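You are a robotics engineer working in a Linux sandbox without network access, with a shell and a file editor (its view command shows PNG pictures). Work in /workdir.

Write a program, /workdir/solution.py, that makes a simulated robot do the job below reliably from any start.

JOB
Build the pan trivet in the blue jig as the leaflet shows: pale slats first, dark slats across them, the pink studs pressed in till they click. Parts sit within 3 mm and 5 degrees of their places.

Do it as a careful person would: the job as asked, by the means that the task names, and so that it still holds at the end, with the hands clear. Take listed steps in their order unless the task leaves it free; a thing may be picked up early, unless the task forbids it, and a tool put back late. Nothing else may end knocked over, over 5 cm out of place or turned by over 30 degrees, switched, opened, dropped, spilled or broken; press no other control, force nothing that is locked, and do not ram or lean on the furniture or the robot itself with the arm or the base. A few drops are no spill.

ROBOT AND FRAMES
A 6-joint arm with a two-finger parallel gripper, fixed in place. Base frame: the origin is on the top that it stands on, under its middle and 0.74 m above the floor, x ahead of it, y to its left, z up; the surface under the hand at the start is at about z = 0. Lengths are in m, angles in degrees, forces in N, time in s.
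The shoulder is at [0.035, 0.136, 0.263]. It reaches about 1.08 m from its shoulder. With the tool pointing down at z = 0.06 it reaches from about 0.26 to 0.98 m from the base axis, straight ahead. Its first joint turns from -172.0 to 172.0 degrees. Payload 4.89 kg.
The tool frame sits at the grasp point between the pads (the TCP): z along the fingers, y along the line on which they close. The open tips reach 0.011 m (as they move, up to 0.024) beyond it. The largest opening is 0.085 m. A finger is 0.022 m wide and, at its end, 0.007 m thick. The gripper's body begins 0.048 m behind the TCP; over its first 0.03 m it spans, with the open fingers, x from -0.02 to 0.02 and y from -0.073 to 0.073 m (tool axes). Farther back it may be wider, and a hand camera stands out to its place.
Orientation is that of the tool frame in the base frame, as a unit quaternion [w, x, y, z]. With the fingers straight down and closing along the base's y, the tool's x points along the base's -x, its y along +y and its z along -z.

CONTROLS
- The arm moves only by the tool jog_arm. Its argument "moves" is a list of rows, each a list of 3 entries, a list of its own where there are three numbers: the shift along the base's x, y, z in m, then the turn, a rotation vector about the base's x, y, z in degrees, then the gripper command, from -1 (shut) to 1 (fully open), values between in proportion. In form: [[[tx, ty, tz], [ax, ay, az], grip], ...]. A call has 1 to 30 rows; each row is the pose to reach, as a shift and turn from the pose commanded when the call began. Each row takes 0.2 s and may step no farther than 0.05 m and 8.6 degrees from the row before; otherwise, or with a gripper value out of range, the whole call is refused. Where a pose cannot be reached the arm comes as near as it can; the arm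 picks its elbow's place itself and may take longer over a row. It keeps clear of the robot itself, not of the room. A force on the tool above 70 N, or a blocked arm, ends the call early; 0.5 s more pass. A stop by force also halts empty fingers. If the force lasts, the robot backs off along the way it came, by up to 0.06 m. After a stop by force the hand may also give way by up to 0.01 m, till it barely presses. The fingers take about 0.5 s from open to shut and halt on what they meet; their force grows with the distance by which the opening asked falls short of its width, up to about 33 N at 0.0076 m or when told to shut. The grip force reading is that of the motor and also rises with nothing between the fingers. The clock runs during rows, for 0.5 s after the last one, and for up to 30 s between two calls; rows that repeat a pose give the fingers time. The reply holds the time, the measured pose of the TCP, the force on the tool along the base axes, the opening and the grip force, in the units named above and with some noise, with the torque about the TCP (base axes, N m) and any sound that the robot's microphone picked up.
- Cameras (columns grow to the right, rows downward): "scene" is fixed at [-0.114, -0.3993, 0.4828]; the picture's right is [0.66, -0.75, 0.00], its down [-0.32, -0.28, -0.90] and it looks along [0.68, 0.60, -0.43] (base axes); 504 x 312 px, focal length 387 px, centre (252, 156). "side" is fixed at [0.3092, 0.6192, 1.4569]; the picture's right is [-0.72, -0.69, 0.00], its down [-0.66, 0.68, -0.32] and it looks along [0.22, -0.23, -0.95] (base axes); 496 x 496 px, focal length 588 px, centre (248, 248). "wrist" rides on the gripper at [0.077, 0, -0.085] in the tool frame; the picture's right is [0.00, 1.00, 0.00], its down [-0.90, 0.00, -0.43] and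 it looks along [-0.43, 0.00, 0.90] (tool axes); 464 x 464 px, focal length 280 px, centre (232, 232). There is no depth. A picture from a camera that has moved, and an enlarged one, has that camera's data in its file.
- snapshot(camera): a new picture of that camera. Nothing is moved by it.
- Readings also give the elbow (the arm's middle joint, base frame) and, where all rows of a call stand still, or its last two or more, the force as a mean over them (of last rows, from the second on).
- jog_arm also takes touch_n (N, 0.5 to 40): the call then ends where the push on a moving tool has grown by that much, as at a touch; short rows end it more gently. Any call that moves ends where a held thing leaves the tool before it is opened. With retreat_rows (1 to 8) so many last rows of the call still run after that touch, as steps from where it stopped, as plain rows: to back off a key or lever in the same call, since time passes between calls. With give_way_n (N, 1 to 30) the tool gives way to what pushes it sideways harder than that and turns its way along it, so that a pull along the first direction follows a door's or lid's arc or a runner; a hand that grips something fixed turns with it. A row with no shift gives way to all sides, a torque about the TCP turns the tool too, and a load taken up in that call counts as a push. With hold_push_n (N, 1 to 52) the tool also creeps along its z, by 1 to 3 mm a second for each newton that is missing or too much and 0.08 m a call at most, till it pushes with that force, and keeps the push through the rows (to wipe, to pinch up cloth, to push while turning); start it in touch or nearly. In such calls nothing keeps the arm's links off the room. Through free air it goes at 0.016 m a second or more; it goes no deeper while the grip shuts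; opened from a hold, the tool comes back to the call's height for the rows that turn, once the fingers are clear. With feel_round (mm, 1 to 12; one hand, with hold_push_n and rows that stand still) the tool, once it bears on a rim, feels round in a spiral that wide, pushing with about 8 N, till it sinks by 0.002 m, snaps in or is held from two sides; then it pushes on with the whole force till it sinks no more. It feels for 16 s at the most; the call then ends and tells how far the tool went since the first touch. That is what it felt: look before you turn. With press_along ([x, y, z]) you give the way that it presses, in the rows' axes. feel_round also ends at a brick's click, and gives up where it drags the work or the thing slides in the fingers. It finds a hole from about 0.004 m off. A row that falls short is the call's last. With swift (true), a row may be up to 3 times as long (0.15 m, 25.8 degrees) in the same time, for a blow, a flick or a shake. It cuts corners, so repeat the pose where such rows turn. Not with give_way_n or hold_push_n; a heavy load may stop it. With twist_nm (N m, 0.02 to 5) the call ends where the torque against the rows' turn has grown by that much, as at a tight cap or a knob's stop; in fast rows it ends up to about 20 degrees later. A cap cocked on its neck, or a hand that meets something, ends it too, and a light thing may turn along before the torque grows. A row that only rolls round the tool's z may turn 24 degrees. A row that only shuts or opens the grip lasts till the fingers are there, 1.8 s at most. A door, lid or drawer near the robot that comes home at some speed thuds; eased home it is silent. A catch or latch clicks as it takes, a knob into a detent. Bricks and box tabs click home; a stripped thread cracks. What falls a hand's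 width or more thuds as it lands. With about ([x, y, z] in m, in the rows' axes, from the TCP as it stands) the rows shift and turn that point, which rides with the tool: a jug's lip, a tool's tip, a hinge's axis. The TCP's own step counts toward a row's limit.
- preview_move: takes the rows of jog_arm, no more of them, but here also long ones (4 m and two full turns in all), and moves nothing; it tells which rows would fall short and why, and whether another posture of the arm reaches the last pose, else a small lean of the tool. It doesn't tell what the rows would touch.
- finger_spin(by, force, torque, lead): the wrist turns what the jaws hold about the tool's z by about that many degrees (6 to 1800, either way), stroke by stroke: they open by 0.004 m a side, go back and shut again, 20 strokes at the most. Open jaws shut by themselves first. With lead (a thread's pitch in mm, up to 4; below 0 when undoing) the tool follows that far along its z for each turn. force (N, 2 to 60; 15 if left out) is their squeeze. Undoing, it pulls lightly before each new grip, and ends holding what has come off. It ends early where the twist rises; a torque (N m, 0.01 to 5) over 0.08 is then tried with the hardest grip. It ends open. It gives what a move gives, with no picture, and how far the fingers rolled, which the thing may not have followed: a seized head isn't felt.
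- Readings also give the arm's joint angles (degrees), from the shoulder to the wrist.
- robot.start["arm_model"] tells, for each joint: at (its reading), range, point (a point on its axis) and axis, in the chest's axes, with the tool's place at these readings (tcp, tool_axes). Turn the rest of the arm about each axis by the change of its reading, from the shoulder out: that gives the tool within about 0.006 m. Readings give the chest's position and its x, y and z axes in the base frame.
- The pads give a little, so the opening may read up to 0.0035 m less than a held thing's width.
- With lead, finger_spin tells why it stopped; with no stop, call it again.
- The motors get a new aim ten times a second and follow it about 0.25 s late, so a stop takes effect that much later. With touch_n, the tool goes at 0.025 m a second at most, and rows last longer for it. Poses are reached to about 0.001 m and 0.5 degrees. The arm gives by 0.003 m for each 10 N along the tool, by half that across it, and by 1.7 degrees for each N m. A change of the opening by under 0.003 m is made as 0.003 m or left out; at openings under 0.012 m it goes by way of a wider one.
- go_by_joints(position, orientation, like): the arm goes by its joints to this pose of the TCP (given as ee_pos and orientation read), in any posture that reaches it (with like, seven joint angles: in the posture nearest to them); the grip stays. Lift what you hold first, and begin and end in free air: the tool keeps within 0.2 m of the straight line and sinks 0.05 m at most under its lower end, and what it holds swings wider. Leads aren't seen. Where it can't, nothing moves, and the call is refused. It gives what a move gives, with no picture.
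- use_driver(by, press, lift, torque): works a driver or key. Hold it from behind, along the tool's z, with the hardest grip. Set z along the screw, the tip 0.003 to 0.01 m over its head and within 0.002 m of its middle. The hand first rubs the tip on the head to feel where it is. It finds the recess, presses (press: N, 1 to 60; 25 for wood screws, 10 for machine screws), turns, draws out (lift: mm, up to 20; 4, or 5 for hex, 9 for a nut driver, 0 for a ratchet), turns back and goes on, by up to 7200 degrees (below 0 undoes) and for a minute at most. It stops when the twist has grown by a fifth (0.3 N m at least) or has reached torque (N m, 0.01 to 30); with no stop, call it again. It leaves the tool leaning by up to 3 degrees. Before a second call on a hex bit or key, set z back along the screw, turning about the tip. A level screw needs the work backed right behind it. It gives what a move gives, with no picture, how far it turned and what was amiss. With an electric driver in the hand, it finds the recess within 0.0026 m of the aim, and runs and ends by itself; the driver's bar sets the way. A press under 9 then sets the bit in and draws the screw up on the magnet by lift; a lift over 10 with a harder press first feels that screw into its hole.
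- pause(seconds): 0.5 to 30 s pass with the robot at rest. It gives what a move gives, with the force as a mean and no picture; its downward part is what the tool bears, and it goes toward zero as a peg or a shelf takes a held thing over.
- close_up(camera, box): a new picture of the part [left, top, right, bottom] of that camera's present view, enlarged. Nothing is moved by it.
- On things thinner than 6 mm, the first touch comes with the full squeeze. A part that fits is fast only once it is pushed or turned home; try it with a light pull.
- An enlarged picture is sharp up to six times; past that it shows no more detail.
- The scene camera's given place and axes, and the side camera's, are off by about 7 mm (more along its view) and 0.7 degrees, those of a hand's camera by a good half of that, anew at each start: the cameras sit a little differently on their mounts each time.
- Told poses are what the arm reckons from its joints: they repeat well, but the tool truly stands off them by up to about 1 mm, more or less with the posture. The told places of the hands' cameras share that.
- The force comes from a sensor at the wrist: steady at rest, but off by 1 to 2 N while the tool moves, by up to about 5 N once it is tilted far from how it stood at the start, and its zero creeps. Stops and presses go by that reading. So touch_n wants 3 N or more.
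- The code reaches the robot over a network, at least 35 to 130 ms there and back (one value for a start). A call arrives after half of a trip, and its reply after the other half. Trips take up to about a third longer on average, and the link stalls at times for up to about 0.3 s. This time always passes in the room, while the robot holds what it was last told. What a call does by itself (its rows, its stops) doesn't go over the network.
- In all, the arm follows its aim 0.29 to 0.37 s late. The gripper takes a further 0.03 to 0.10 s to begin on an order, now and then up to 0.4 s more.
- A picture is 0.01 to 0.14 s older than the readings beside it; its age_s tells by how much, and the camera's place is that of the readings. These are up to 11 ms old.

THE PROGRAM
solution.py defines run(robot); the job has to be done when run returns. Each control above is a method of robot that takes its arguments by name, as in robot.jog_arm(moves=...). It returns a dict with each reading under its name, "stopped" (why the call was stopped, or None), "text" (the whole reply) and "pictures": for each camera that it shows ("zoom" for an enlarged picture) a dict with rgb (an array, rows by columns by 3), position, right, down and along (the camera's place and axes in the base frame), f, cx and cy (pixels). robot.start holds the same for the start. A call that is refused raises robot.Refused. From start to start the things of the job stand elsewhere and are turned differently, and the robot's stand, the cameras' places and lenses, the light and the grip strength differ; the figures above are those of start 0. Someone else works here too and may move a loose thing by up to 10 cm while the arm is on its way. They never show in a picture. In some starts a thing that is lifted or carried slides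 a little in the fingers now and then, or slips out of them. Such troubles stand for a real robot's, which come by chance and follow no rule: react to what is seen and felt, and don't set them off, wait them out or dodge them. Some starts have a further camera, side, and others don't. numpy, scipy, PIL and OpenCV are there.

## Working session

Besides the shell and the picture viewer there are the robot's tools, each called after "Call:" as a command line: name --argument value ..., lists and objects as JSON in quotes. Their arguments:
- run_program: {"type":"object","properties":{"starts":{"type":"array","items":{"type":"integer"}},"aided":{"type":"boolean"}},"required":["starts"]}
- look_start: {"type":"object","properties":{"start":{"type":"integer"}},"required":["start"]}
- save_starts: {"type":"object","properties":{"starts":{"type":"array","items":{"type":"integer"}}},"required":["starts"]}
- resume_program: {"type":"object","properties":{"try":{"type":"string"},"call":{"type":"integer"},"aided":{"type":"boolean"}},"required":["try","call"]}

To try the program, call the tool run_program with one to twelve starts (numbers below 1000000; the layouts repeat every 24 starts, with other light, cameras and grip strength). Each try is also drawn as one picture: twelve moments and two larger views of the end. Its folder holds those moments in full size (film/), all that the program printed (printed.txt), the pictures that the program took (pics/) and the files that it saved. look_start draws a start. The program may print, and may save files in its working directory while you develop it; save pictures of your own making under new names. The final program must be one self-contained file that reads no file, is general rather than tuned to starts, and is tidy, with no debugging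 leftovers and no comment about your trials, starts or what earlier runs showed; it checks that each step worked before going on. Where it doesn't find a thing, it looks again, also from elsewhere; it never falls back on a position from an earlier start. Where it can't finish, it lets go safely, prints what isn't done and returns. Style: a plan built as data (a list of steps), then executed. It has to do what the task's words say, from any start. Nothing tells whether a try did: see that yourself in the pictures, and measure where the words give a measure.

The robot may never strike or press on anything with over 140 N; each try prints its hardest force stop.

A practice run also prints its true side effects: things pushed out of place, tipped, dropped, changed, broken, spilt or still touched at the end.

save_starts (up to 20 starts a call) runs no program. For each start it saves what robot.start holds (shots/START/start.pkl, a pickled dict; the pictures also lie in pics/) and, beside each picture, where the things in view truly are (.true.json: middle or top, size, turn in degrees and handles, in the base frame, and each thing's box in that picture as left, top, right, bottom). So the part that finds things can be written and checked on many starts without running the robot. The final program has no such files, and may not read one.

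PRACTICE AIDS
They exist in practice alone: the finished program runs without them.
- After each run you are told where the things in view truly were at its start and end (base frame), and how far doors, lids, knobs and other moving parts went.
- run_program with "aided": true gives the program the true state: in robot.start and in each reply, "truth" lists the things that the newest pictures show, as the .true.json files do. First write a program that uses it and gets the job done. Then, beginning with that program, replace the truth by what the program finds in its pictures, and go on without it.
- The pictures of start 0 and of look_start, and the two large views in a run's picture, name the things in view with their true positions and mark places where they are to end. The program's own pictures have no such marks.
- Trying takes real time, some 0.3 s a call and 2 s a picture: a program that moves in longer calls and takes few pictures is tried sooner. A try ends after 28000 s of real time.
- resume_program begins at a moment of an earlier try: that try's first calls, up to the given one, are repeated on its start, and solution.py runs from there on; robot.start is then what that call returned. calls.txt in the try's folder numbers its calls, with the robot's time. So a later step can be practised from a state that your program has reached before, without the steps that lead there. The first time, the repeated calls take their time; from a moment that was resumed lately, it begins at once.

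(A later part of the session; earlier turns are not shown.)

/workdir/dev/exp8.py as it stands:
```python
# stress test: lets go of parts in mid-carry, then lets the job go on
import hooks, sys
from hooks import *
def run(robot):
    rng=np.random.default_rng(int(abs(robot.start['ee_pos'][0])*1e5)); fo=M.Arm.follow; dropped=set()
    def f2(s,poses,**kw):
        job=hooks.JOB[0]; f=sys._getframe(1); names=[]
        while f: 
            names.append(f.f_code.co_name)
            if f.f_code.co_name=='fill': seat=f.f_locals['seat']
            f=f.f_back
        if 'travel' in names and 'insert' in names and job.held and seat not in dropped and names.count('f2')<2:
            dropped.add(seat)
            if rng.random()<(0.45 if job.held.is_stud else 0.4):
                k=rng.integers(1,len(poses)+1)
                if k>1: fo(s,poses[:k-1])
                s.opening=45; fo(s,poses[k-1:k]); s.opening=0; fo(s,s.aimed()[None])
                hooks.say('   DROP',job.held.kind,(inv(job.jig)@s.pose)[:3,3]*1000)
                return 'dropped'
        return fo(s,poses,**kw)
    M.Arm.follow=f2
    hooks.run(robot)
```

```bash
cd /workdir; n=$(grep -an "DROP" runs/043_start1015/trace.txt | tail -1 | cut -d: -f1); tail -n +$n runs/043_start1015/trace.txt | grep -av "grip<\|TRAVEL" | cut -c1-190 | uniq -c | head -44; echo ------; n=$(grep -an "STEP lay the long dark slat at (-40" runs/043_start1022/trace.txt | head -1 | cut -d: -f1); tail -n +$n runs/043_start1022/trace.txt | grep -av "grip<\|TRAVEL" | cut -c1-190 | uniq -c | head -24
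```

```text
      1    DROP ('pale', 210) [-83.5 -22.4  82.3]
      1     t308 travel<insert<fill err [-35.   59.9   0.2] F [-0.2 -0.1  1.3] w0.0 dropped 
      1 TROUBLE the part slipped out of the fingers call 148
      1 STEP find the loose parts t308 real248 call 148
      1     parts [43, 44, 45, 46, 47] da210(285,35,11)1 da130(324,24,11)1 da210(366,22,11)1 da130(160,64,11)1 da210(224,35,11)1 pa130(-209,116,11)1 pa130(-440,-90,22)0 pa210(-80,-44,33)0 pi0(196,-1
      1 STEP clear the jig of stray studs t326 real264 call 159
      1 STEP lay the long pale slat at (0, -40) t326 real264 call 159
      1     examined 49 ('pale', 210) [-77.1 -47.5  24.2 114.7   7.8   6.1] z [ 0.   0.9 -0.4] True True
      1     choose None pale [-77.1 -47.5  24.2]
      1     choose pale open 30 lean 33/60 camup 0.5 tip [-20.    2.5  -0. ] t0.4
      1     track 50 take<restage<fetch pale 210 d [-0.3  0.1 -0.3 -0.  -0.1 -0.3] q0.96 at [-77.4 -47.3  24.5]
      1     choose pale open 30 lean 34/60 camup 0.5 tip [-20.    2.5  -0. ] t0.1
      1     t350 take<restage<fetch err [-0.2  0.1 -0.3] F [ 1.  -0.5  1.1] w30.0  
      1     track 51 look_in_hand<put_down<restage pale 210 d [-0.   0.2  0.1  0.2  0.4  0. ] q0.96 at [  79.2 -219.6  144.9]
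      1     t364 put_down<restage<fetch err [-0.1 -0.6  3.4] F [0.  0.7 1.5] w22.1 stopped in row 12: the force on the tool changed by as much as was ask 
      1     choose pale open 30 lean 60/30 camup -0.9 tip [-20.    0.    2.5] t0.0
      1     track 52 take<fetch<fill pale 210 d [-0.2 -1.2  1.8  0.3  0.  -0.2] q0.99 at [  79.6 -222.3  105.3]
      1     choose pale open 30 lean 60/30 camup -0.9 tip [-20.    0.    2.5] t0.0
      1     t377 take<fetch<fill err [-0.1 -0.9 -0.5] F [-2.8  0.2 -0.8] w30.8  
      1     t380 take<fetch<fill err [ 1.3 -0.6  0. ] F [-1.9 -0.6 -1.5] w0.0 stopped in row 5: the held thing left the tool; the commanded pose is  
      1 TROUBLE the part slipped out of the fingers call 181
      1 STEP find the loose parts t380 real301 call 181
      1     parts [53, 54, 55, 56, 57] da210(285,35,11)1 da130(324,24,11)1 da210(366,22,11)1 da130(160,64,11)1 da210(224,35,11)1 pa130(-209,116,11)1 pa130(-440,-93,11)1 pa210(94,-282,44)0 pi0(196,-1
      1 STEP clear the jig of stray studs t397 real321 call 191
      1 STEP lay the long pale slat at (0, -40) t397 real321 call 191
      1     examined 59 ('pale', 210) [-112.  -224.1    8.6   33.8 -116.7 -117.7] z [-0.1  1.  -0. ] False False
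      1 TROUBLE the part is not where it was call 195
      1 STEP find the loose parts t413 real332 call 195
      1     parts [60, 61, 62, 63, 64] da210(285,35,11)1 da130(324,24,11)1 da210(366,22,11)1 da130(160,64,11)1 da210(224,35,11)1 pa130(-209,116,11)1 pa130(-440,-93,11)1 pi0(433,188,7)0 pi0(37,-143,7
      1     parts [60, 61, 62, 63, 64, 65, 66, 67, 68, 69, 70, 71, 72] da210(285,35,11)1 da130(324,24,11)1 da210(366,22,11)1 da130(160,64,11)1 da210(224,35,11)1 pa130(-209,116,11)1 pa130(-440,-93,11
      1 STEP clear the jig of stray studs t471 real378 call 222
      1 STEP lay the long pale slat at (0, -40) t471 real378 call 222
      1 TROUBLE no part for it is in sight call 222
      1 STEP find the loose parts t471 real378 call 222
      1     parts [73, 74, 75, 76, 77] da210(285,35,11)1 da130(324,24,11)1 da210(366,22,11)1 da130(160,64,11)1 da210(224,35,11)1 pa130(-209,116,11)1 pa130(-440,-93,11)1 pa210(102,-302,44)0 pi0(-121,
      1 STEP clear the jig of stray studs t495 real397 call 232
      1 STEP lay the long pale slat at (0, -40) t495 real397 call 232
      1     examined 79 ('pale', 210) [ 106.9 -171.5   57.7  150.2   85.6  -15.8] z [-0.2  0.  -1. ] False False
      1 TROUBLE the part is not where it was call 236
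      1 STEP find the loose parts t509 real407 call 236
      1     parts [80, 81, 82, 83, 84] da210(285,35,11)1 da130(324,24,11)1 da210(366,22,11)1 da130(160,64,11)1 da210(224,35,11)1 pa130(-209,116,11)1 pa130(-440,-93,11)1 pi0(196,-198,7)0 pi0(-271,-20
      1     parts [80, 81, 82, 83, 84, 85, 86, 87, 88, 89, 90, 91, 92] da210(285,35,11)1 da130(324,24,11)1 da210(366,22,11)1 da130(160,64,11)1 da210(224,35,11)1 pa130(-209,116,11)1 pa130(-440,-93,11
      1 STEP clear the jig of stray studs t556 real447 call 262
      1 STEP lay the long pale slat at (0, -40) t556 real447 call 262
------
      1 STEP lay the long dark slat at (-40, 0) t411 real329 call 210
      3     choose None dark [144.   39.4   8.1]
      1     choose None dark [165.5  18.5  11.2]
      1 TROUBLE no part for it can be taken call 210
      1 STEP find the loose parts t411 real330 call 210
      1     parts [50, 51, 52, 53, 54] da130(319,25,11)1 da130(166,19,11)1 da210(144,39,8)1 pi0(-360,186,7)0 pi0(-142,-153,7)0 pi0(121,-132,7)0 pi0(-260,-100,17)0 pi0(260,-100,17)0 pi0(447,61,7)0
      1 STEP clear the jig of stray studs t429 real340 call 221
      1 STEP lay the long dark slat at (-40, 0) t429 real340 call 221
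      3     choose None dark [144.   39.4   8.1]
      1     choose None dark [165.5  18.5  11.2]
      1 TROUBLE no part for it can be taken call 221
      1 STEP find the loose parts t429 real341 call 221
      1     parts [55, 56, 57, 58, 59] da130(319,25,11)1 da130(166,19,11)1 da210(144,39,8)1 pi0(260,-100,17)0 pi0(121,-131,7)0 pi0(-361,186,7)0 pi0(-142,-153,7)0 pi0(-260,-100,17)0 pi0(447,61,7)0
      1 STEP clear the jig of stray studs t444 real351 call 231
      1 STEP lay the long dark slat at (-40, 0) t444 real351 call 231
      3     choose None dark [144.   39.4   8.1]
      1     choose None dark [165.5  18.5  11.2]
      1 TROUBLE no part for it can be taken call 231
      1 STEP find the loose parts t444 real351 call 231
      1     parts [60, 61, 62, 63, 64] da130(319,25,11)1 da130(166,19,11)1 da210(144,39,8)1 pi0(-260,-100,17)0 pi0(-360,186,7)0 pi0(121,-131,7)0 pi0(-141,-153,7)0 pi0(260,-100,17)0 pi0(447,61,7)0
      1 STEP clear the jig of stray studs t460 real362 call 242
      1 STEP lay the long dark slat at (-40, 0) t460 real362 call 242
      3     choose None dark [144.   39.4   8.1]
      1     choose None dark [165.5  18.5  11.2]
```

```bash
cd /workdir; wc -l dev/src/*.py; cat solution.py
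```

```text
  159 dev/src/a_geom.py
  192 dev/src/b_arm.py
  118 dev/src/c_parts.py
  468 dev/src/d_vision.py
  111 dev/src/e_grasp.py
  665 dev/src/f_job.py
   63 dev/src/g_plan.py
 1776 total
import sys; sys.path.insert(0,'/workdir/dev')
from exp8 import run
```

```bash
cd /workdir; cat dev/src/f_job.py
```

```text
# ---------------------------------------------------------------- the job

TABLE = Boxes.of((-2000, 2000, -2000, 2000, -100, 0))
LOW_AIR = Boxes.of((-2000, 2000, -2000, 2000, -100, SLAT_HEIGHT))

# In the jig's frame, whose y points away from the robot.
WALLS = Boxes.of((-1000, 1000, 420, 600, 0, 1500), (-1000, -820, -500, 500, 0, 1500), (820, 1000, -500, 500, 0, 1500))
WORK_AREA = (680, 440)
SURVEY = [(x, -20, 450) for x in (-420, -210, 0, 210, 420)]
WIDER_SURVEY = [(x, y, 330) for x, y in ((-560, 60), (-330, -200), (0, -240), (330, -200), (560, -60), (420, 170),
                                          (0, 60), (-380, 170))]
CALIBRATION = ((0, -30, 130, 90, 0), (70, -60, 70, 45, 0), (0, 0, 130, 0, 0), (-40, -30, 100, 0, -25),
               (0, -30, 80, 270, 0), (0, 0, 130, 180, 0), (-70, -60, 70, 135, 0), (0, -40, 110, 90, 25))

# The steps that have to be done again whenever parts may have moved unseen.
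LISTED, CLEARED = "find the loose parts", "clear the jig of stray studs"


@dataclass(frozen=True)
class Seat:
    """A part's place in the trivet, in the jig's frame."""
    colour: str
    size: int
    x: int
    y: int

    @property
    def kind(self):
        return self.colour, self.size

    def pose(self, jig):
        if self.colour == "pink":
            return jig @ shift(self.x, self.y, TRIVET_TOP)
        return jig @ shift(self.x, self.y, TRIVET_TOP - SLAT_HEIGHT / 2) @ turn("z", 90.0 * (self.colour == "dark"))

    def __str__(self):
        name = "stud" if self.colour == "pink" else f"{'long' if self.size == LONG else 'short'} {self.colour} slat"
        return f"{name} at ({self.x}, {self.y})"


@dataclass(frozen=True)
class Entry:
    """How a part goes in. Heights over its seat (mm): where it is free, below which it has entered,
    and the lowest that it is taken to; then the rows' step (mm) and the push (N) that ends them."""
    free: float
    entered: float
    lowest: float
    step: float
    force: float


ENTRIES = {"pale": Entry(27, 3.5, -2, 2, 10), "dark": Entry(27, 9, -2, 2, 10), "pink": Entry(12, 5.4, 2.5, 1, 7)}


def lies_in(part, home, above):
    """Whether a part lies the right way in the seat at this pose, or at most so many millimetres over it."""
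    off = inv(home) @ part.pose
    x, y, z = off[:3, 3] / MM
    aligned = off[2, 2] > 0.96 and (part.is_stud or abs(off[1, 0]) < 0.06)
    return aligned and np.hypot(x, y) < 3 and -3 < z < above


class Job:
    """What is known of the table, and the things that the robot can do there."""

    def __init__(self, robot, seats):
        self.robot, self.arm, self.eye = robot, Arm(robot), Eye()
        self.lens, self.seats, self.jig = robot.start["pictures"]["wrist"], seats, None
        self.room, self.tall, self.holes = TABLE, STAND, None
        self.loose, self.built, self.done = [], {}, set()
        self.held = self.grasp = None
        self.views, self.failed, self.random = [], [], np.random.default_rng(0)

    def parts(self, without=None):
        return [part for part in self.loose + list(self.built.values()) if part is not without]

    def obstacles(self, without=None):
        """The boxes round all things but one. Slats in the jig have some play sideways."""
        built = boxes_of(part for part in self.built.values() if part is not without).grown(np.array([0, -0.7, 0]))
        return self.room + built + boxes_of(part for part in self.loose if part is not without)

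    def lacking(self):
        """How many parts of each kind are needed but not known of."""
        return Counter(seat.kind for seat in self.seats) - Counter(part.kind for part in self.parts())

    def on_jig(self, part):
        return (np.abs(place(inv(self.jig), part.pose[:3, 3])[:2]) < np.array(PLATE[:2]) / 2 * MM).all()

    # ---- moving

    def travel(self, goal):
        """Takes the hand, with what it holds, to a pose by a free way. It waits a row at each corner."""
        arm = self.arm
        tool = hand_boxes(arm.width) + (self.held.body().at(inv(self.grasp)) if self.held else hand_boxes(arm.opening))
        way = route(arm.pose, goal, tool, self.obstacles() + LOW_AIR, self.random)
        if way is None:
            self.failed.append(goal)
            raise Trouble("there is no free way for the arm")
        legs = [line(a, b, 0.03 if self.held else 0.04) for a, b in zip([arm.pose, *way], way)]
        stopped = arm.follow(np.concatenate([poses for leg in legs for poses in (leg, leg[-1:])][:-1]))
        self.check_hold()
        if not stopped and distance(arm.pose, goal) > 2 * MM:
            stopped = arm.straight(goal)
        if stopped or distance(arm.pose, goal) > 4 * MM or angle(arm.pose, goal) > 2.5:
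            self.failed.append(goal)
            raise Trouble(stopped or "the arm fell short")

    def check_hold(self):
        if self.held and self.arm.width < 5:
            self.held = None
            raise Trouble("the part slipped out of the fingers")

    def shunned(self, poses):
        """A cost for tool poses like those that went wrong before."""
        return sum(4.0 * ((distance(poses, bad) < 0.07) & (angle(poses, bad) < 12)) for bad in self.failed)

    def failures(self, part):
        """How often something went wrong where a part lies."""
        return sum(distance(part.pose, bad) < 0.035 for bad in self.failed)

    # ---- looking

    def picture(self, point=None, width=None):
        """A new view from where the hand is; with a point, an enlargement so many millimetres wide round it."""
        if point is None:
            shot = self.robot.snapshot(camera="wrist")["pictures"]["wrist"]
        else:
            lens = self.lens
            x, y, z = place(inv(self.arm.pose @ self.eye.mount), point)
            half = int(np.clip(width * MM / 2 * lens["f"] / z, 40, 200))
            middle = np.array([x, y]) / z * lens["f"] + [lens["cx"], lens["cy"]]
            u, v = np.clip(middle, half, np.array(lens["rgb"].shape[1::-1]) - half).astype(int).tolist()
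            shot = self.robot.close_up(camera="wrist", box=[u - half, v - half, u + half, v + half])["pictures"]["zoom"]
        view = View(self.eye, shot, self.arm.pose[:3, 3], self.arm.width)
        return view if self.held else view.screen(self.tall)

    def go_and_see(self, point, range_, facing=None, way=-UP):
        """Brings the camera so many millimetres from a point, looking as nearly along `way` as it can.

        With `facing`, the picture's upright lies along that heading or against it."""
        spins = np.arange(0, 360, 15.0) if facing is None else facing + np.array([-15, 0, 15, 165, 180, 195])
        spin, roll, pitch, nearer = grid(spins, (-25, -12, 0, 12, 25), np.arange(-50, 31, 10), (1, 0.8))
        axes = turn("z", spin) @ turn("x", roll) @ turn("y", pitch) @ DOWN
        rays = axes[:, :3, :3] @ unit(np.array([-0.18, 0.0, 1.0]))
        eyes = point - rays * (range_ * nearer * MM)[:, None]
        poses = moved(axes, eyes - axes[:, :3, :3] @ CAMERA[:3, 3])
        gaps = clearance(poses, hand_boxes(self.arm.opening), self.obstacles() + LOW_AIR)
        cost = 25 * (1 - rays @ way) + 5 * (1 - nearer) + effort(self.arm.pose, poses) + self.shunned(poses)
        if facing is not None:
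            cost += 2 * np.abs(np.sin(np.radians(spin - facing)))
        around = point + np.array([[1, 0, 0], [-1, 0, 0], [0, 1, 0], [0, -1, 0]]) * 0.012
        for i in sorted(np.nonzero(gaps > 0.018)[0], key=cost.__getitem__):
            if not hidden(around, eyes[i], self.tall).any():
                self.travel(poses[i])
                return True
        return False

    def spot_jig(self, views, chart):
        """Takes the jig to be where the blue plate shows on the chart, if it does."""
        self.eye.tint = table_tint(views)
        for _, pose, _ in chart.rectangles(views, "blue", [PLATE], 0.6)[:1]:
            self.jig = pose if pose[:2, 1] @ (pose[:2, 3] - SHOULDER[:2]) > 0 else pose @ turn("z", 180.0)

    def find_jig(self):
        """Looks from above to both sides of where the hand began till the blue plate shows, then faces it.

        Before it rises, the arm swings away from the pole of the fixed cameras."""
        arm, start, chart = self.arm, self.robot.start, Chart(np.eye(4), (1000, 1000), 5, PLATE[2])
        views = [View(self.eye, start["pictures"]["wrist"], start["ee_pos"], FULL_OPENING).screen(STAND)]
        middle = max(bearing(views[0].tool), LEAST_BEARING)
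        arm.swing_to(middle)
        arm.rise(max(380 - arm.pose[2, 3] / MM, 0), 0.04)
        outlook = shift(self.random.uniform(420, 470), 0, 420) @ turn("y", 15.0) @ DOWN
        arm.straight(moved(turn("z", middle) @ outlook, SHOULDER * [1, 1, 0]))
        for aside in (0, -20, 20, -40, 40):
            arm.swing_to(middle + aside)
            views.append(self.picture())
            self.spot_jig(views, chart)
            if self.jig is not None:
                arm.swing_to(bearing(self.jig))
                self.spot_jig(views + [self.picture()], chart)
                self.room = TABLE + (WALLS + Boxes.of((-400, 400, 170, 420, 0, 280))).at(self.jig)
                return
        raise Trouble("the jig is not in sight")

    def overview(self, spots):
        """Pictures from high over these spots (x, y, range) of the jig's frame, a little elsewhere each time."""
        self.arm.opening = FULL_OPENING
        spots = spots + self.random.uniform(-35, 35, np.shape(spots))
        ends = length(place(self.jig, spots[[0, -1]] * MM) - self.arm.pose[:3, 3])
        views = []
        for x, y, range_ in spots if ends[0] < ends[1] else spots[::-1]:
            if self.go_and_see(place(self.jig, np.array([x, y, 0]) * MM), range_, heading(self.jig)):
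                views.append(self.picture())
        if not views:
            raise Trouble("the table cannot be seen from above")
        return views

    def map_room(self):
        """Finds what stands fixed on the table, and measures the camera's mount on the jig."""
        views = self.overview(SURVEY)
        self.spot_jig(views, Chart(self.jig, (300, 300), 3, PLATE[2]))
        foot = find_leaflet(views, self.jig)
        if foot is None:
            views += self.overview(WIDER_SURVEY)
            foot = find_leaflet(views, self.jig)
        leaflet = Boxes.of((-350, 350, 200, 420, 0, 280)).at(self.jig) if foot is None else leaflet_boxes(foot)
        self.tall = STAND + leaflet.grown(3)
        self.room = TABLE + (WALLS + jig_boxes()).at(self.jig) + leaflet.grown(8)
        close = [min(views, key=lambda view: length((view.camera - self.jig)[:2, 3]))]
        for x, y, z, spin, lean in CALIBRATION:
            poses = self.jig @ shift(x, y, z) @ turn("z", spin + np.array([0.0, 15, -15])) @ turn("y", lean) @ DOWN
            for pose in poses[clearance(poses, hand_boxes(FULL_OPENING), self.room + LOW_AIR) > 0.018][:1]:
                self.travel(pose)
                close.append(self.picture())
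        jig, misfit = calibrate(self.eye, close, self.jig)
        if misfit > 0.6 or len(close) < 6:
            raise Trouble("the jig's edges do not fit the pictures")
        self.jig, self.views = jig, [view.screen(self.tall) for view in views]
        blue = Chart(jig, WORK_AREA, 3, RACK[2]).rectangles(views, "blue", [PLATE, RACK], 0.65)
        racks = [fit_rack(self.eye, views, pose) for size, pose, _ in blue if size == RACK]
        self.room = TABLE + (WALLS + jig_boxes()).at(jig) + leaflet.grown(8)
        self.room = sum((block(RACK).at(rack) for rack in racks), self.room)
        self.holes = np.array([rack @ shift(x, 0, RACK[2]) for rack in racks for x in RACK_HOLES]
                              + [seat.pose(jig) for seat in self.seats if seat.colour == "pink"])

    def list_parts(self, views):
        """Lists the loose parts that these views show: those that still lie as they did, then the others."""
        self.loose = [part for part in self.loose if not part.is_stud
                      and track(views, part, np.array(RESTING) / 3, (2,), self.parts(part))[1] > 0.7]
        guesses = []
        for height in SLAT_LEVELS:
            kinds = [kind for kind in self.lacking() if kind[0] != "pink"]
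            found = find_slats(views, Chart(self.jig, WORK_AREA, 2, height), kinds, self.parts(), 0.4)
            if height == SLAT_LEVELS[0]:
                likely = [slat for score, slat in found if score > 0.6]
                for slat in likely:
                    settle_slat(views, slat, self.parts() + [other for other in likely if other is not slat])
                self.loose += [slat for slat in likely if slat.sure]
            guesses += [(score, slat) for score, slat in found if not slat.sure]
        for _, slat in sorted(guesses, key=lambda guess: -guess[0]):
            apart = all(length((slat.pose - other.pose)[:2, 3]) > 0.03 for other in self.loose if not other.sure)
            if apart and slat.kind in self.lacking():
                self.loose.append(slat)
        self.loose += find_studs(views, self.jig, WORK_AREA, self.parts())

    def survey(self):
        """With an empty hand, finds a loose part for each seat that is still empty, looking further if need be."""
        self.empty_hand()
        views, self.views = self.views or self.overview(SURVEY), []
        self.list_parts(views)
        if self.lacking():
            self.list_parts(views + self.overview(WIDER_SURVEY))

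    def examine_slat(self, slat):
        """Finds how a slat lies, from both its sides; tells whether it was found."""
        middle, across = slat.pose[:3, 3], unit(np.cross(UP, slat.pose[:3, 0]))
        self.arm.opening = FULL_OPENING
        views = [self.picture() for side in (-0.45, 0.45) if self.go_and_see(middle, 280, way=unit(side * across - UP))]
        if views:
            slat.pose, share = locate_slat(views, slat, self.parts(slat))
            slat.sure = share > 0.5
        return slat.sure

    def examine_stud(self, stud):
        """Finds how a stud lies, from above and, unless it plainly lies on the table, also from the side.

        After each failure at its place, that is another side."""
        middle, others, views, found = stud.pose[:3, 3], self.parts(stud), [], False
        across = place(turn("z", 135.0 * self.failures(stud)), unit(np.cross(UP, middle)))
        for side in (0, 1):
            if self.go_and_see(middle, 190, way=unit(side * across - UP)):
                views.append(self.picture(middle, 75))
                pose, share = locate_stud(views, stud, others)
                if share > 0.55:
                    stud.pose, found = pose, True
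                if found:
                    settle_stud(views, stud, others, self.obstacles(without=stud), self.holes, 0.8 * max(share, 0.5))
                if stud.sure and abs(stud.pose[2, 2]) < 0.1 and stud.pose[2, 3] < (HEAD_RADIUS + 2) * MM:
                    break
        return found

    def examine(self, part):
        """Makes sure of how a part lies."""
        if not (part.sure or (self.examine_stud if part.is_stud else self.examine_slat)(part)):
< truncated lines 288-381 >
        lifted = moved(pick.tool, WAY_UP)
        arm.follow(np.concatenate([lifted[None], line(lifted, pick.tool @ WAY_IN, 0.015)]))
        self.check_hold()
        return pick.goal

    def look_in_hand(self):
        """Measures how the held part sits between the fingers.

        The pads hide a stud's width, so its distance along the line of sight is taken to be as it was."""
        part = self.held
        view = self.picture((self.arm.pose @ inv(self.grasp))[:3, 3], 45) if part.is_stud else self.picture()
        part.pose = view.tool @ inv(self.grasp)
        if part.is_stud:
            pose, share = track([view], part, PINCHED, (40, 20, 13), axes=(view.tool @ turn("y", -36.0))[:3, :3])
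        else:
            pose, share = track([view], part, IN_HAND, (30, 15, 6, 3, 2), self.parts(), view.tool[:3, :3])
        if share < 0.5:
            raise Trouble("the part in the hand does not look as it should")
        self.grasp = inv(pose) @ view.tool

    def let_go(self):
        """Opens the fingers where the held part is and draws them back; returns the part."""
        arm, part, self.held = self.arm, self.held, None
        part.pose = arm.pose @ inv(self.grasp)
        arm.grip(arm.width + 9)
        arm.straight(arm.aimed() @ WAY_IN, 0.02)
        return part

    def free_spots(self, part, rest):
        """Poses in which a part may rest on a bare piece of the table, with a cost for each."""
        x, y, spin = grid(np.arange(-400, 401, 40), np.arange(-220, 61, 40), np.arange(0, 360, 30))
        spots = self.jig @ shift(x, y) @ turn("z", spin) @ rest
        things = self.obstacles(without=part) + STAND.grown(110)
        gaps = part.body().at(spots).gap(things[1:], cap=0.07)
        costs = 8 * distance(spots, part.pose) + 6 * distance(spots, self.jig) - 80 * (gaps - 0.07)
        good = sorted(np.nonzero(gaps > 0.02)[0], key=costs.__getitem__)
        return spots[good], costs[good]

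    def put_down(self, goal, measure):
        """Leaves the held part on the table, if asked after a look at how it sits in the hand."""
        arm = self.arm
        self.travel(moved(goal @ self.grasp, 0.04 * UP))
        if measure:
            self.look_in_hand()
        arm.straight(moved(goal @ self.grasp, 0.015 * UP), 0.02)
        arm.straight(moved(goal @ self.grasp, -3 * MM * UP), 0.0015, touch_n=3)
        self.check_hold()
        part = self.let_go()
        part.sure = measure
        self.loose.append(part)

    def set_aside(self, part, grasps):
        """Moves a part, as it lies, to a bare spot; tells whether there was a way."""
        spots, costs = self.free_spots(part, max(part.rests(), key=lambda rest: rest[2, :3] @ part.pose[2, :3]))
        apart = np.nonzero(distance(spots, part.pose) > 0.04)[0][:100]
        goal = self.take(part, grasps, spots[apart], costs[apart], 2) if len(apart) else None
        if goal is not None:
            self.put_down(goal, measure=False)
        return goal is not None

    def restage(self, part):
        """Moves a part to a bare spot, resting so that it can be taken from there for its seat.

        A slat that lies on a wrong side is first stood on its end: then any of its sides can be gripped.
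        A stud that stands on its head is let go a little over the table, which leaves room for the fingers.
        What has no room to be turned is moved as it lies."""
        standing = not part.is_stud and max(abs(part.pose[2, 0]), part.pose[2, 2]) < 0.7
        spots, costs = self.free_spots(part, shift(z=part.size / 2) @ turn("y", -90.0) if standing else part.rests()[0])
        grasps = slat_grasps(part, [0], [-45, 45], [14]) if standing else fitting_grasps(part.at(spots[0]))
        wanted = grasps.poses[np.abs(lean_of(spots[:1] @ grasps.poses) - 45 * (standing or part.is_stud)) < 12]
        others, hand = self.obstacles(without=part), hand_boxes(30)
        handy = [i for i, tools in enumerate(spots[:200, None] @ wanted)
                 if ((clearance(tools, hand, others) > MM) & (strain(tools) == 0)).mean() > 0.4][:60]
        goals = moved(spots[handy], 8 * MM * UP * (part.is_stud and part.pose[2, 2] < -0.5))
        goal = self.take(part, carrying_grasps, goals, costs[handy], 2) if handy else None
        if goal is None:
            return self.set_aside(part, carrying_grasps)
        self.put_down(goal, measure=standing)
        return True

    def draw_clear(self, slat):
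        """Presses on a slat's top and draws it away from what it lies against; tells whether there was room."""
        arm, things = self.arm, self.obstacles(without=slat)[1:]
        ways = turn("z", np.arange(0, 360, 15.0))[:, :3, 0] * 0.03
        here, halfway, there = (slat.body().at(moved(slat.pose, share * ways)).gap(things) for share in (0, 0.3, 1))
        gains = np.where(halfway > np.minimum(here, 0) - MM, there - here, 0)
        if gains.max() < 5 * MM:
            return False
        tooth = (slat.pose @ shift(PITCH / 2))[:3, 3] + slat.boxes().extents()[0] * UP
        self.touch_top(self.stand_over(frame(turn("z", heading(slat.pose))[:3, :3], tooth)), 4)
        arm.straight(moved(arm.aimed(), ways[gains.argmax()]), 0.004, hold_push_n=6)
        arm.rise(40)
        slat.pose, slat.sure = moved(slat.pose, ways[gains.argmax()]), False
        return True

    def make_room(self, part):
        """Frees a part that cannot be gripped, by moving a loose neighbour or else the part; tells whether it could."""
        body = part.body().at(part.pose[None])
        gaps = {other: body.gap(other.boxes())[0] for other in self.loose if other is not part}
        for other in [other for other in sorted(gaps, key=gaps.get) if gaps[other] < 0.02]:
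            self.examine(other)
            if self.set_aside(other, carrying_grasps):
                return True
        return not part.is_stud and self.draw_clear(part)

    def empty_hand(self):
        """Lifts the hand clear of the table, and puts down what it holds."""
        arm = self.arm
        if arm.pose[2, 3] < 0.1:
            arm.rise(30)
        if self.held and arm.width < 5:
            self.held = None
        if self.held:
            self.held.pose = arm.pose @ inv(self.grasp)
            options = [self.free_spots(self.held, rest) for rest in self.held.rests()]
            spots, costs = (np.concatenate([option[k][:500] for option in options]) for k in (0, 1))
            tools = spots @ self.grasp
            costs = costs + self.cost_at(tools, self.obstacles(), 2) + effort(arm.pose, tools) + lean_of(tools) / 10
            if not np.isfinite(costs).any():
                raise Trouble("there is no spot to put the part down")
            self.put_down(spots[costs.argmin()], measure=False)

    def fetch(self, seat, goals, above):
        """Takes the handiest loose part for a seat and returns the one of the goals that it is to go to.

        If the part turns out to lie in the seat already, it stays there and None is returned."""
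        parts = [part for part in self.loose if part.kind == seat.kind]
        for part in sorted(parts, key=lambda p: distance(p.pose, goals[0]) - 5 * p.pose[2, 3] + 0.2 * self.failures(p)):
            part.sure = part.sure and not self.failures(part)
            for _ in range(8):
                self.examine(part)
                if self.adopt(part, [seat], above + 2):
                    return None
                goal = self.take(part, fitting_grasps, goals, 0.0, above)
                if goal is not None:
                    return goal
                if not (self.restage(part) or self.make_room(part)):
                    break
        raise Trouble("no part for it can be taken" if parts else "no part for it is in sight")

    # ---- building

    def stand_over(self, top):
        """Brings the shut fingers, pointing down, over a level top; returns their pose for touching it."""
        self.arm.opening = 0
        tools = top @ turn("z", np.arange(0, 360, 90.0)) @ FINGERS_BACK
        tool = tools[(effort(self.arm.pose, tools) + self.cost_at(tools, self.obstacles(), 25)).argmin()]
        self.travel(moved(tool, 0.03 * UP))
        return tool

    def touch_top(self, tool, force):
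        """Comes down till the fingertips press with this force; returns how far above the pose they stop (mm)."""
        self.arm.straight(moved(tool, 0.013 * UP), 0.02)
        self.arm.straight(moved(tool, -0.008 * UP), 0.0012, touch_n=force)
        return (self.arm.pose[2, 3] - tool[2, 3]) / MM

    def insert(self, goal, entry):
        """Lowers the held part into its seat. Where it catches on the rim, it feels round for the way in."""
        arm = self.arm

        def entered():
            self.check_hold()
            return (arm.pose[2, 3] - tool[2, 3]) / MM < entry.entered

        self.travel(moved(goal @ self.grasp, (entry.free + 10) * MM * UP))
        for spiral in (2, 3, 5):
            self.look_in_hand()
            tool = goal @ self.grasp
            arm.straight(moved(tool, entry.free * MM * UP), 0.01)
            self.check_hold()
            arm.straight(moved(tool, entry.lowest * MM * UP), entry.step * MM, touch_n=entry.force)
            if not entered():
                arm.follow(arm.aimed()[None], hold_push_n=9, feel_round=spiral, press_along=(-UP).tolist())
            if entered():
                return
            arm.rise(entry.free + 5, 0.01)
        raise Trouble("the part does not find its way into the seat")

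    def fill(self, seat, spins, above):
        """Sets a part into a seat, turned by any of these angles; tells whether the seat was empty till now."""
        home = seat.pose(self.jig)
        goal = None if seat in self.built else self.fetch(seat, home @ turn("z", spins), above)
        if goal is not None:
            self.insert(goal, ENTRIES[seat.colour])
            self.built[seat] = self.let_go()
        self.built[seat].pose = home
        return goal is not None

    def lay_slat(self, seat):
        """Puts a slat into its seat, presses it down, and feels that it lies at the trivet's height.

        A slat that is laid again may bring studs with it, so the parts are then listed anew."""
        home, dark = seat.pose(self.jig), seat.colour == "dark"
        self.fill(seat, np.array([0.0, 180.0]), 11 if dark else 0)
        height = self.touch_top(self.stand_over(home @ shift(0 if dark else PITCH / 2, 0, SLAT_HEIGHT / 2)), 15)
        self.arm.rise(45)
        if abs(height) > 2.2:
            self.unbuild(seat)
            raise Trouble(f"the slat's top is {height:.1f} mm off the trivet's height")
        if self.arm.clicks:
            self.done -= {LISTED, CLEARED}

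    def unbuild(self, seat):
        """Counts the part in a seat as loose again, and returns it. The studs in a slat will have to be found anew."""
        part = self.built.pop(seat)
        part.sure = False
        self.loose.append(part)
        gone = {other for other in self.built if (seat.colour, other.colour) == ("dark", "pink") and other.x == seat.x}
        self.built = {other: self.built[other] for other in self.built if other not in gone}
        self.done -= gone | {seat}
        return part

    def dig_out(self, stud):
        """Sets aside a stud that lies on the jig, lifting out the dark slats beside it if they are in the way."""
        while not any(self.set_aside(stud, grasps) for grasps in (carrying_grasps, lambda s: lane_grasps(s, self.jig))):
            body = stud.body().at(stud.pose[None])
            gaps = {part: body.gap(part.boxes())[0] for part in self.parts() if part.colour == "dark"}
            if min(gaps.values(), default=np.inf) > 0.02:
                self.failed.append(stud.pose)
                raise Trouble("a stud on the jig cannot be reached")
            slat, stud.sure = min(gaps, key=gaps.get), False
            for seat in [seat for seat, part in self.built.items() if part is slat]:
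                self.unbuild(seat).sure = True
            self.examine(slat)
            if not self.set_aside(slat, fitting_grasps):
                raise Trouble("the slat beside a fallen stud cannot be lifted out")
            self.examine(stud)

    def clear_jig(self):
        """Sorts out the loose studs on the jig: those that stand in a hole stay, the others are taken off."""
        studs = [part for part in self.loose if part.is_stud and self.on_jig(part)]
        for stud in studs:
            self.examine(stud)
        for stud in [stud for stud in studs if not self.adopt(stud, self.seats, 7)]:
            self.dig_out(stud)

    def press_in_stud(self, seat):
        """Sets a stud into its hole and presses it till it clicks.

        One that was found in its hole may be home already: then it bears the full push at the right height."""
        arm, hole, clicks = self.arm, seat.pose(self.jig), self.arm.clicks
        found = not self.fill(seat, np.arange(0, 360, 15.0), 7)
        stud = self.built[seat]
        tool = self.stand_over(hole @ shift(z=HEAD_HEIGHT))
        view = self.picture(hole[:3, 3], 50)
        pose, share = track([view], stud.at(moved(hole, MM * UP)), (2, 2, 2, 5, 5, 5), (30, 14, 7, 5), self.parts(stud))
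        if share < 0.6 or not lies_in(stud.at(pose), hole, 7):
            self.unbuild(seat)
            raise Trouble("the stud does not stand in its hole")
        height = self.touch_top(tool, 4)
        rest, pushed = arm.reply["force"][2], 0
        while arm.clicks == clicks and arm.reply["force"][2] - rest < 52 and pushed < 27:
            arm.rise(-3, 0.0015)
            pushed += 3
        arm.rise(45 + pushed)
        if arm.clicks == clicks and not (found and abs(height) < 2.2):
            raise Trouble("no click was heard")

    def inspect(self):
        """Looks at the trivet from above and makes sure that each part lies in its place."""
        self.arm.opening = FULL_OPENING
        facings = heading(self.jig) + np.array([0, 90])
        views = [self.picture() for facing in facings if self.go_and_see(self.jig[:3, 3], 290, facing)]
        amiss = []
        for seat, part in self.built.items():
            pose, share = track(views, part, np.array(RESTING) / 3, (4, 2, 2), self.parts(part))
            if share < 0.45 or not lies_in(part.at(pose), seat.pose(self.jig), 2):
                amiss.append(seat)
        for seat in amiss:
            if seat in self.built:
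                self.unbuild(seat)
        if amiss:
            raise Trouble("not in place: " + ", ".join(map(str, amiss)))

    def withdraw(self):
        """Leaves the hand empty and well above the work. What cannot be put aside is set down where it is."""
        arm = self.arm
        try:
            self.empty_hand()
        except (Trouble, self.robot.Refused):
            if self.held:
                arm.straight(moved(arm.aimed(), -arm.pose[2, 3] * UP), 0.004, touch_n=4)
                self.let_go()
        arm.rise(max(120 - arm.pose[2, 3] / MM, 0))
```

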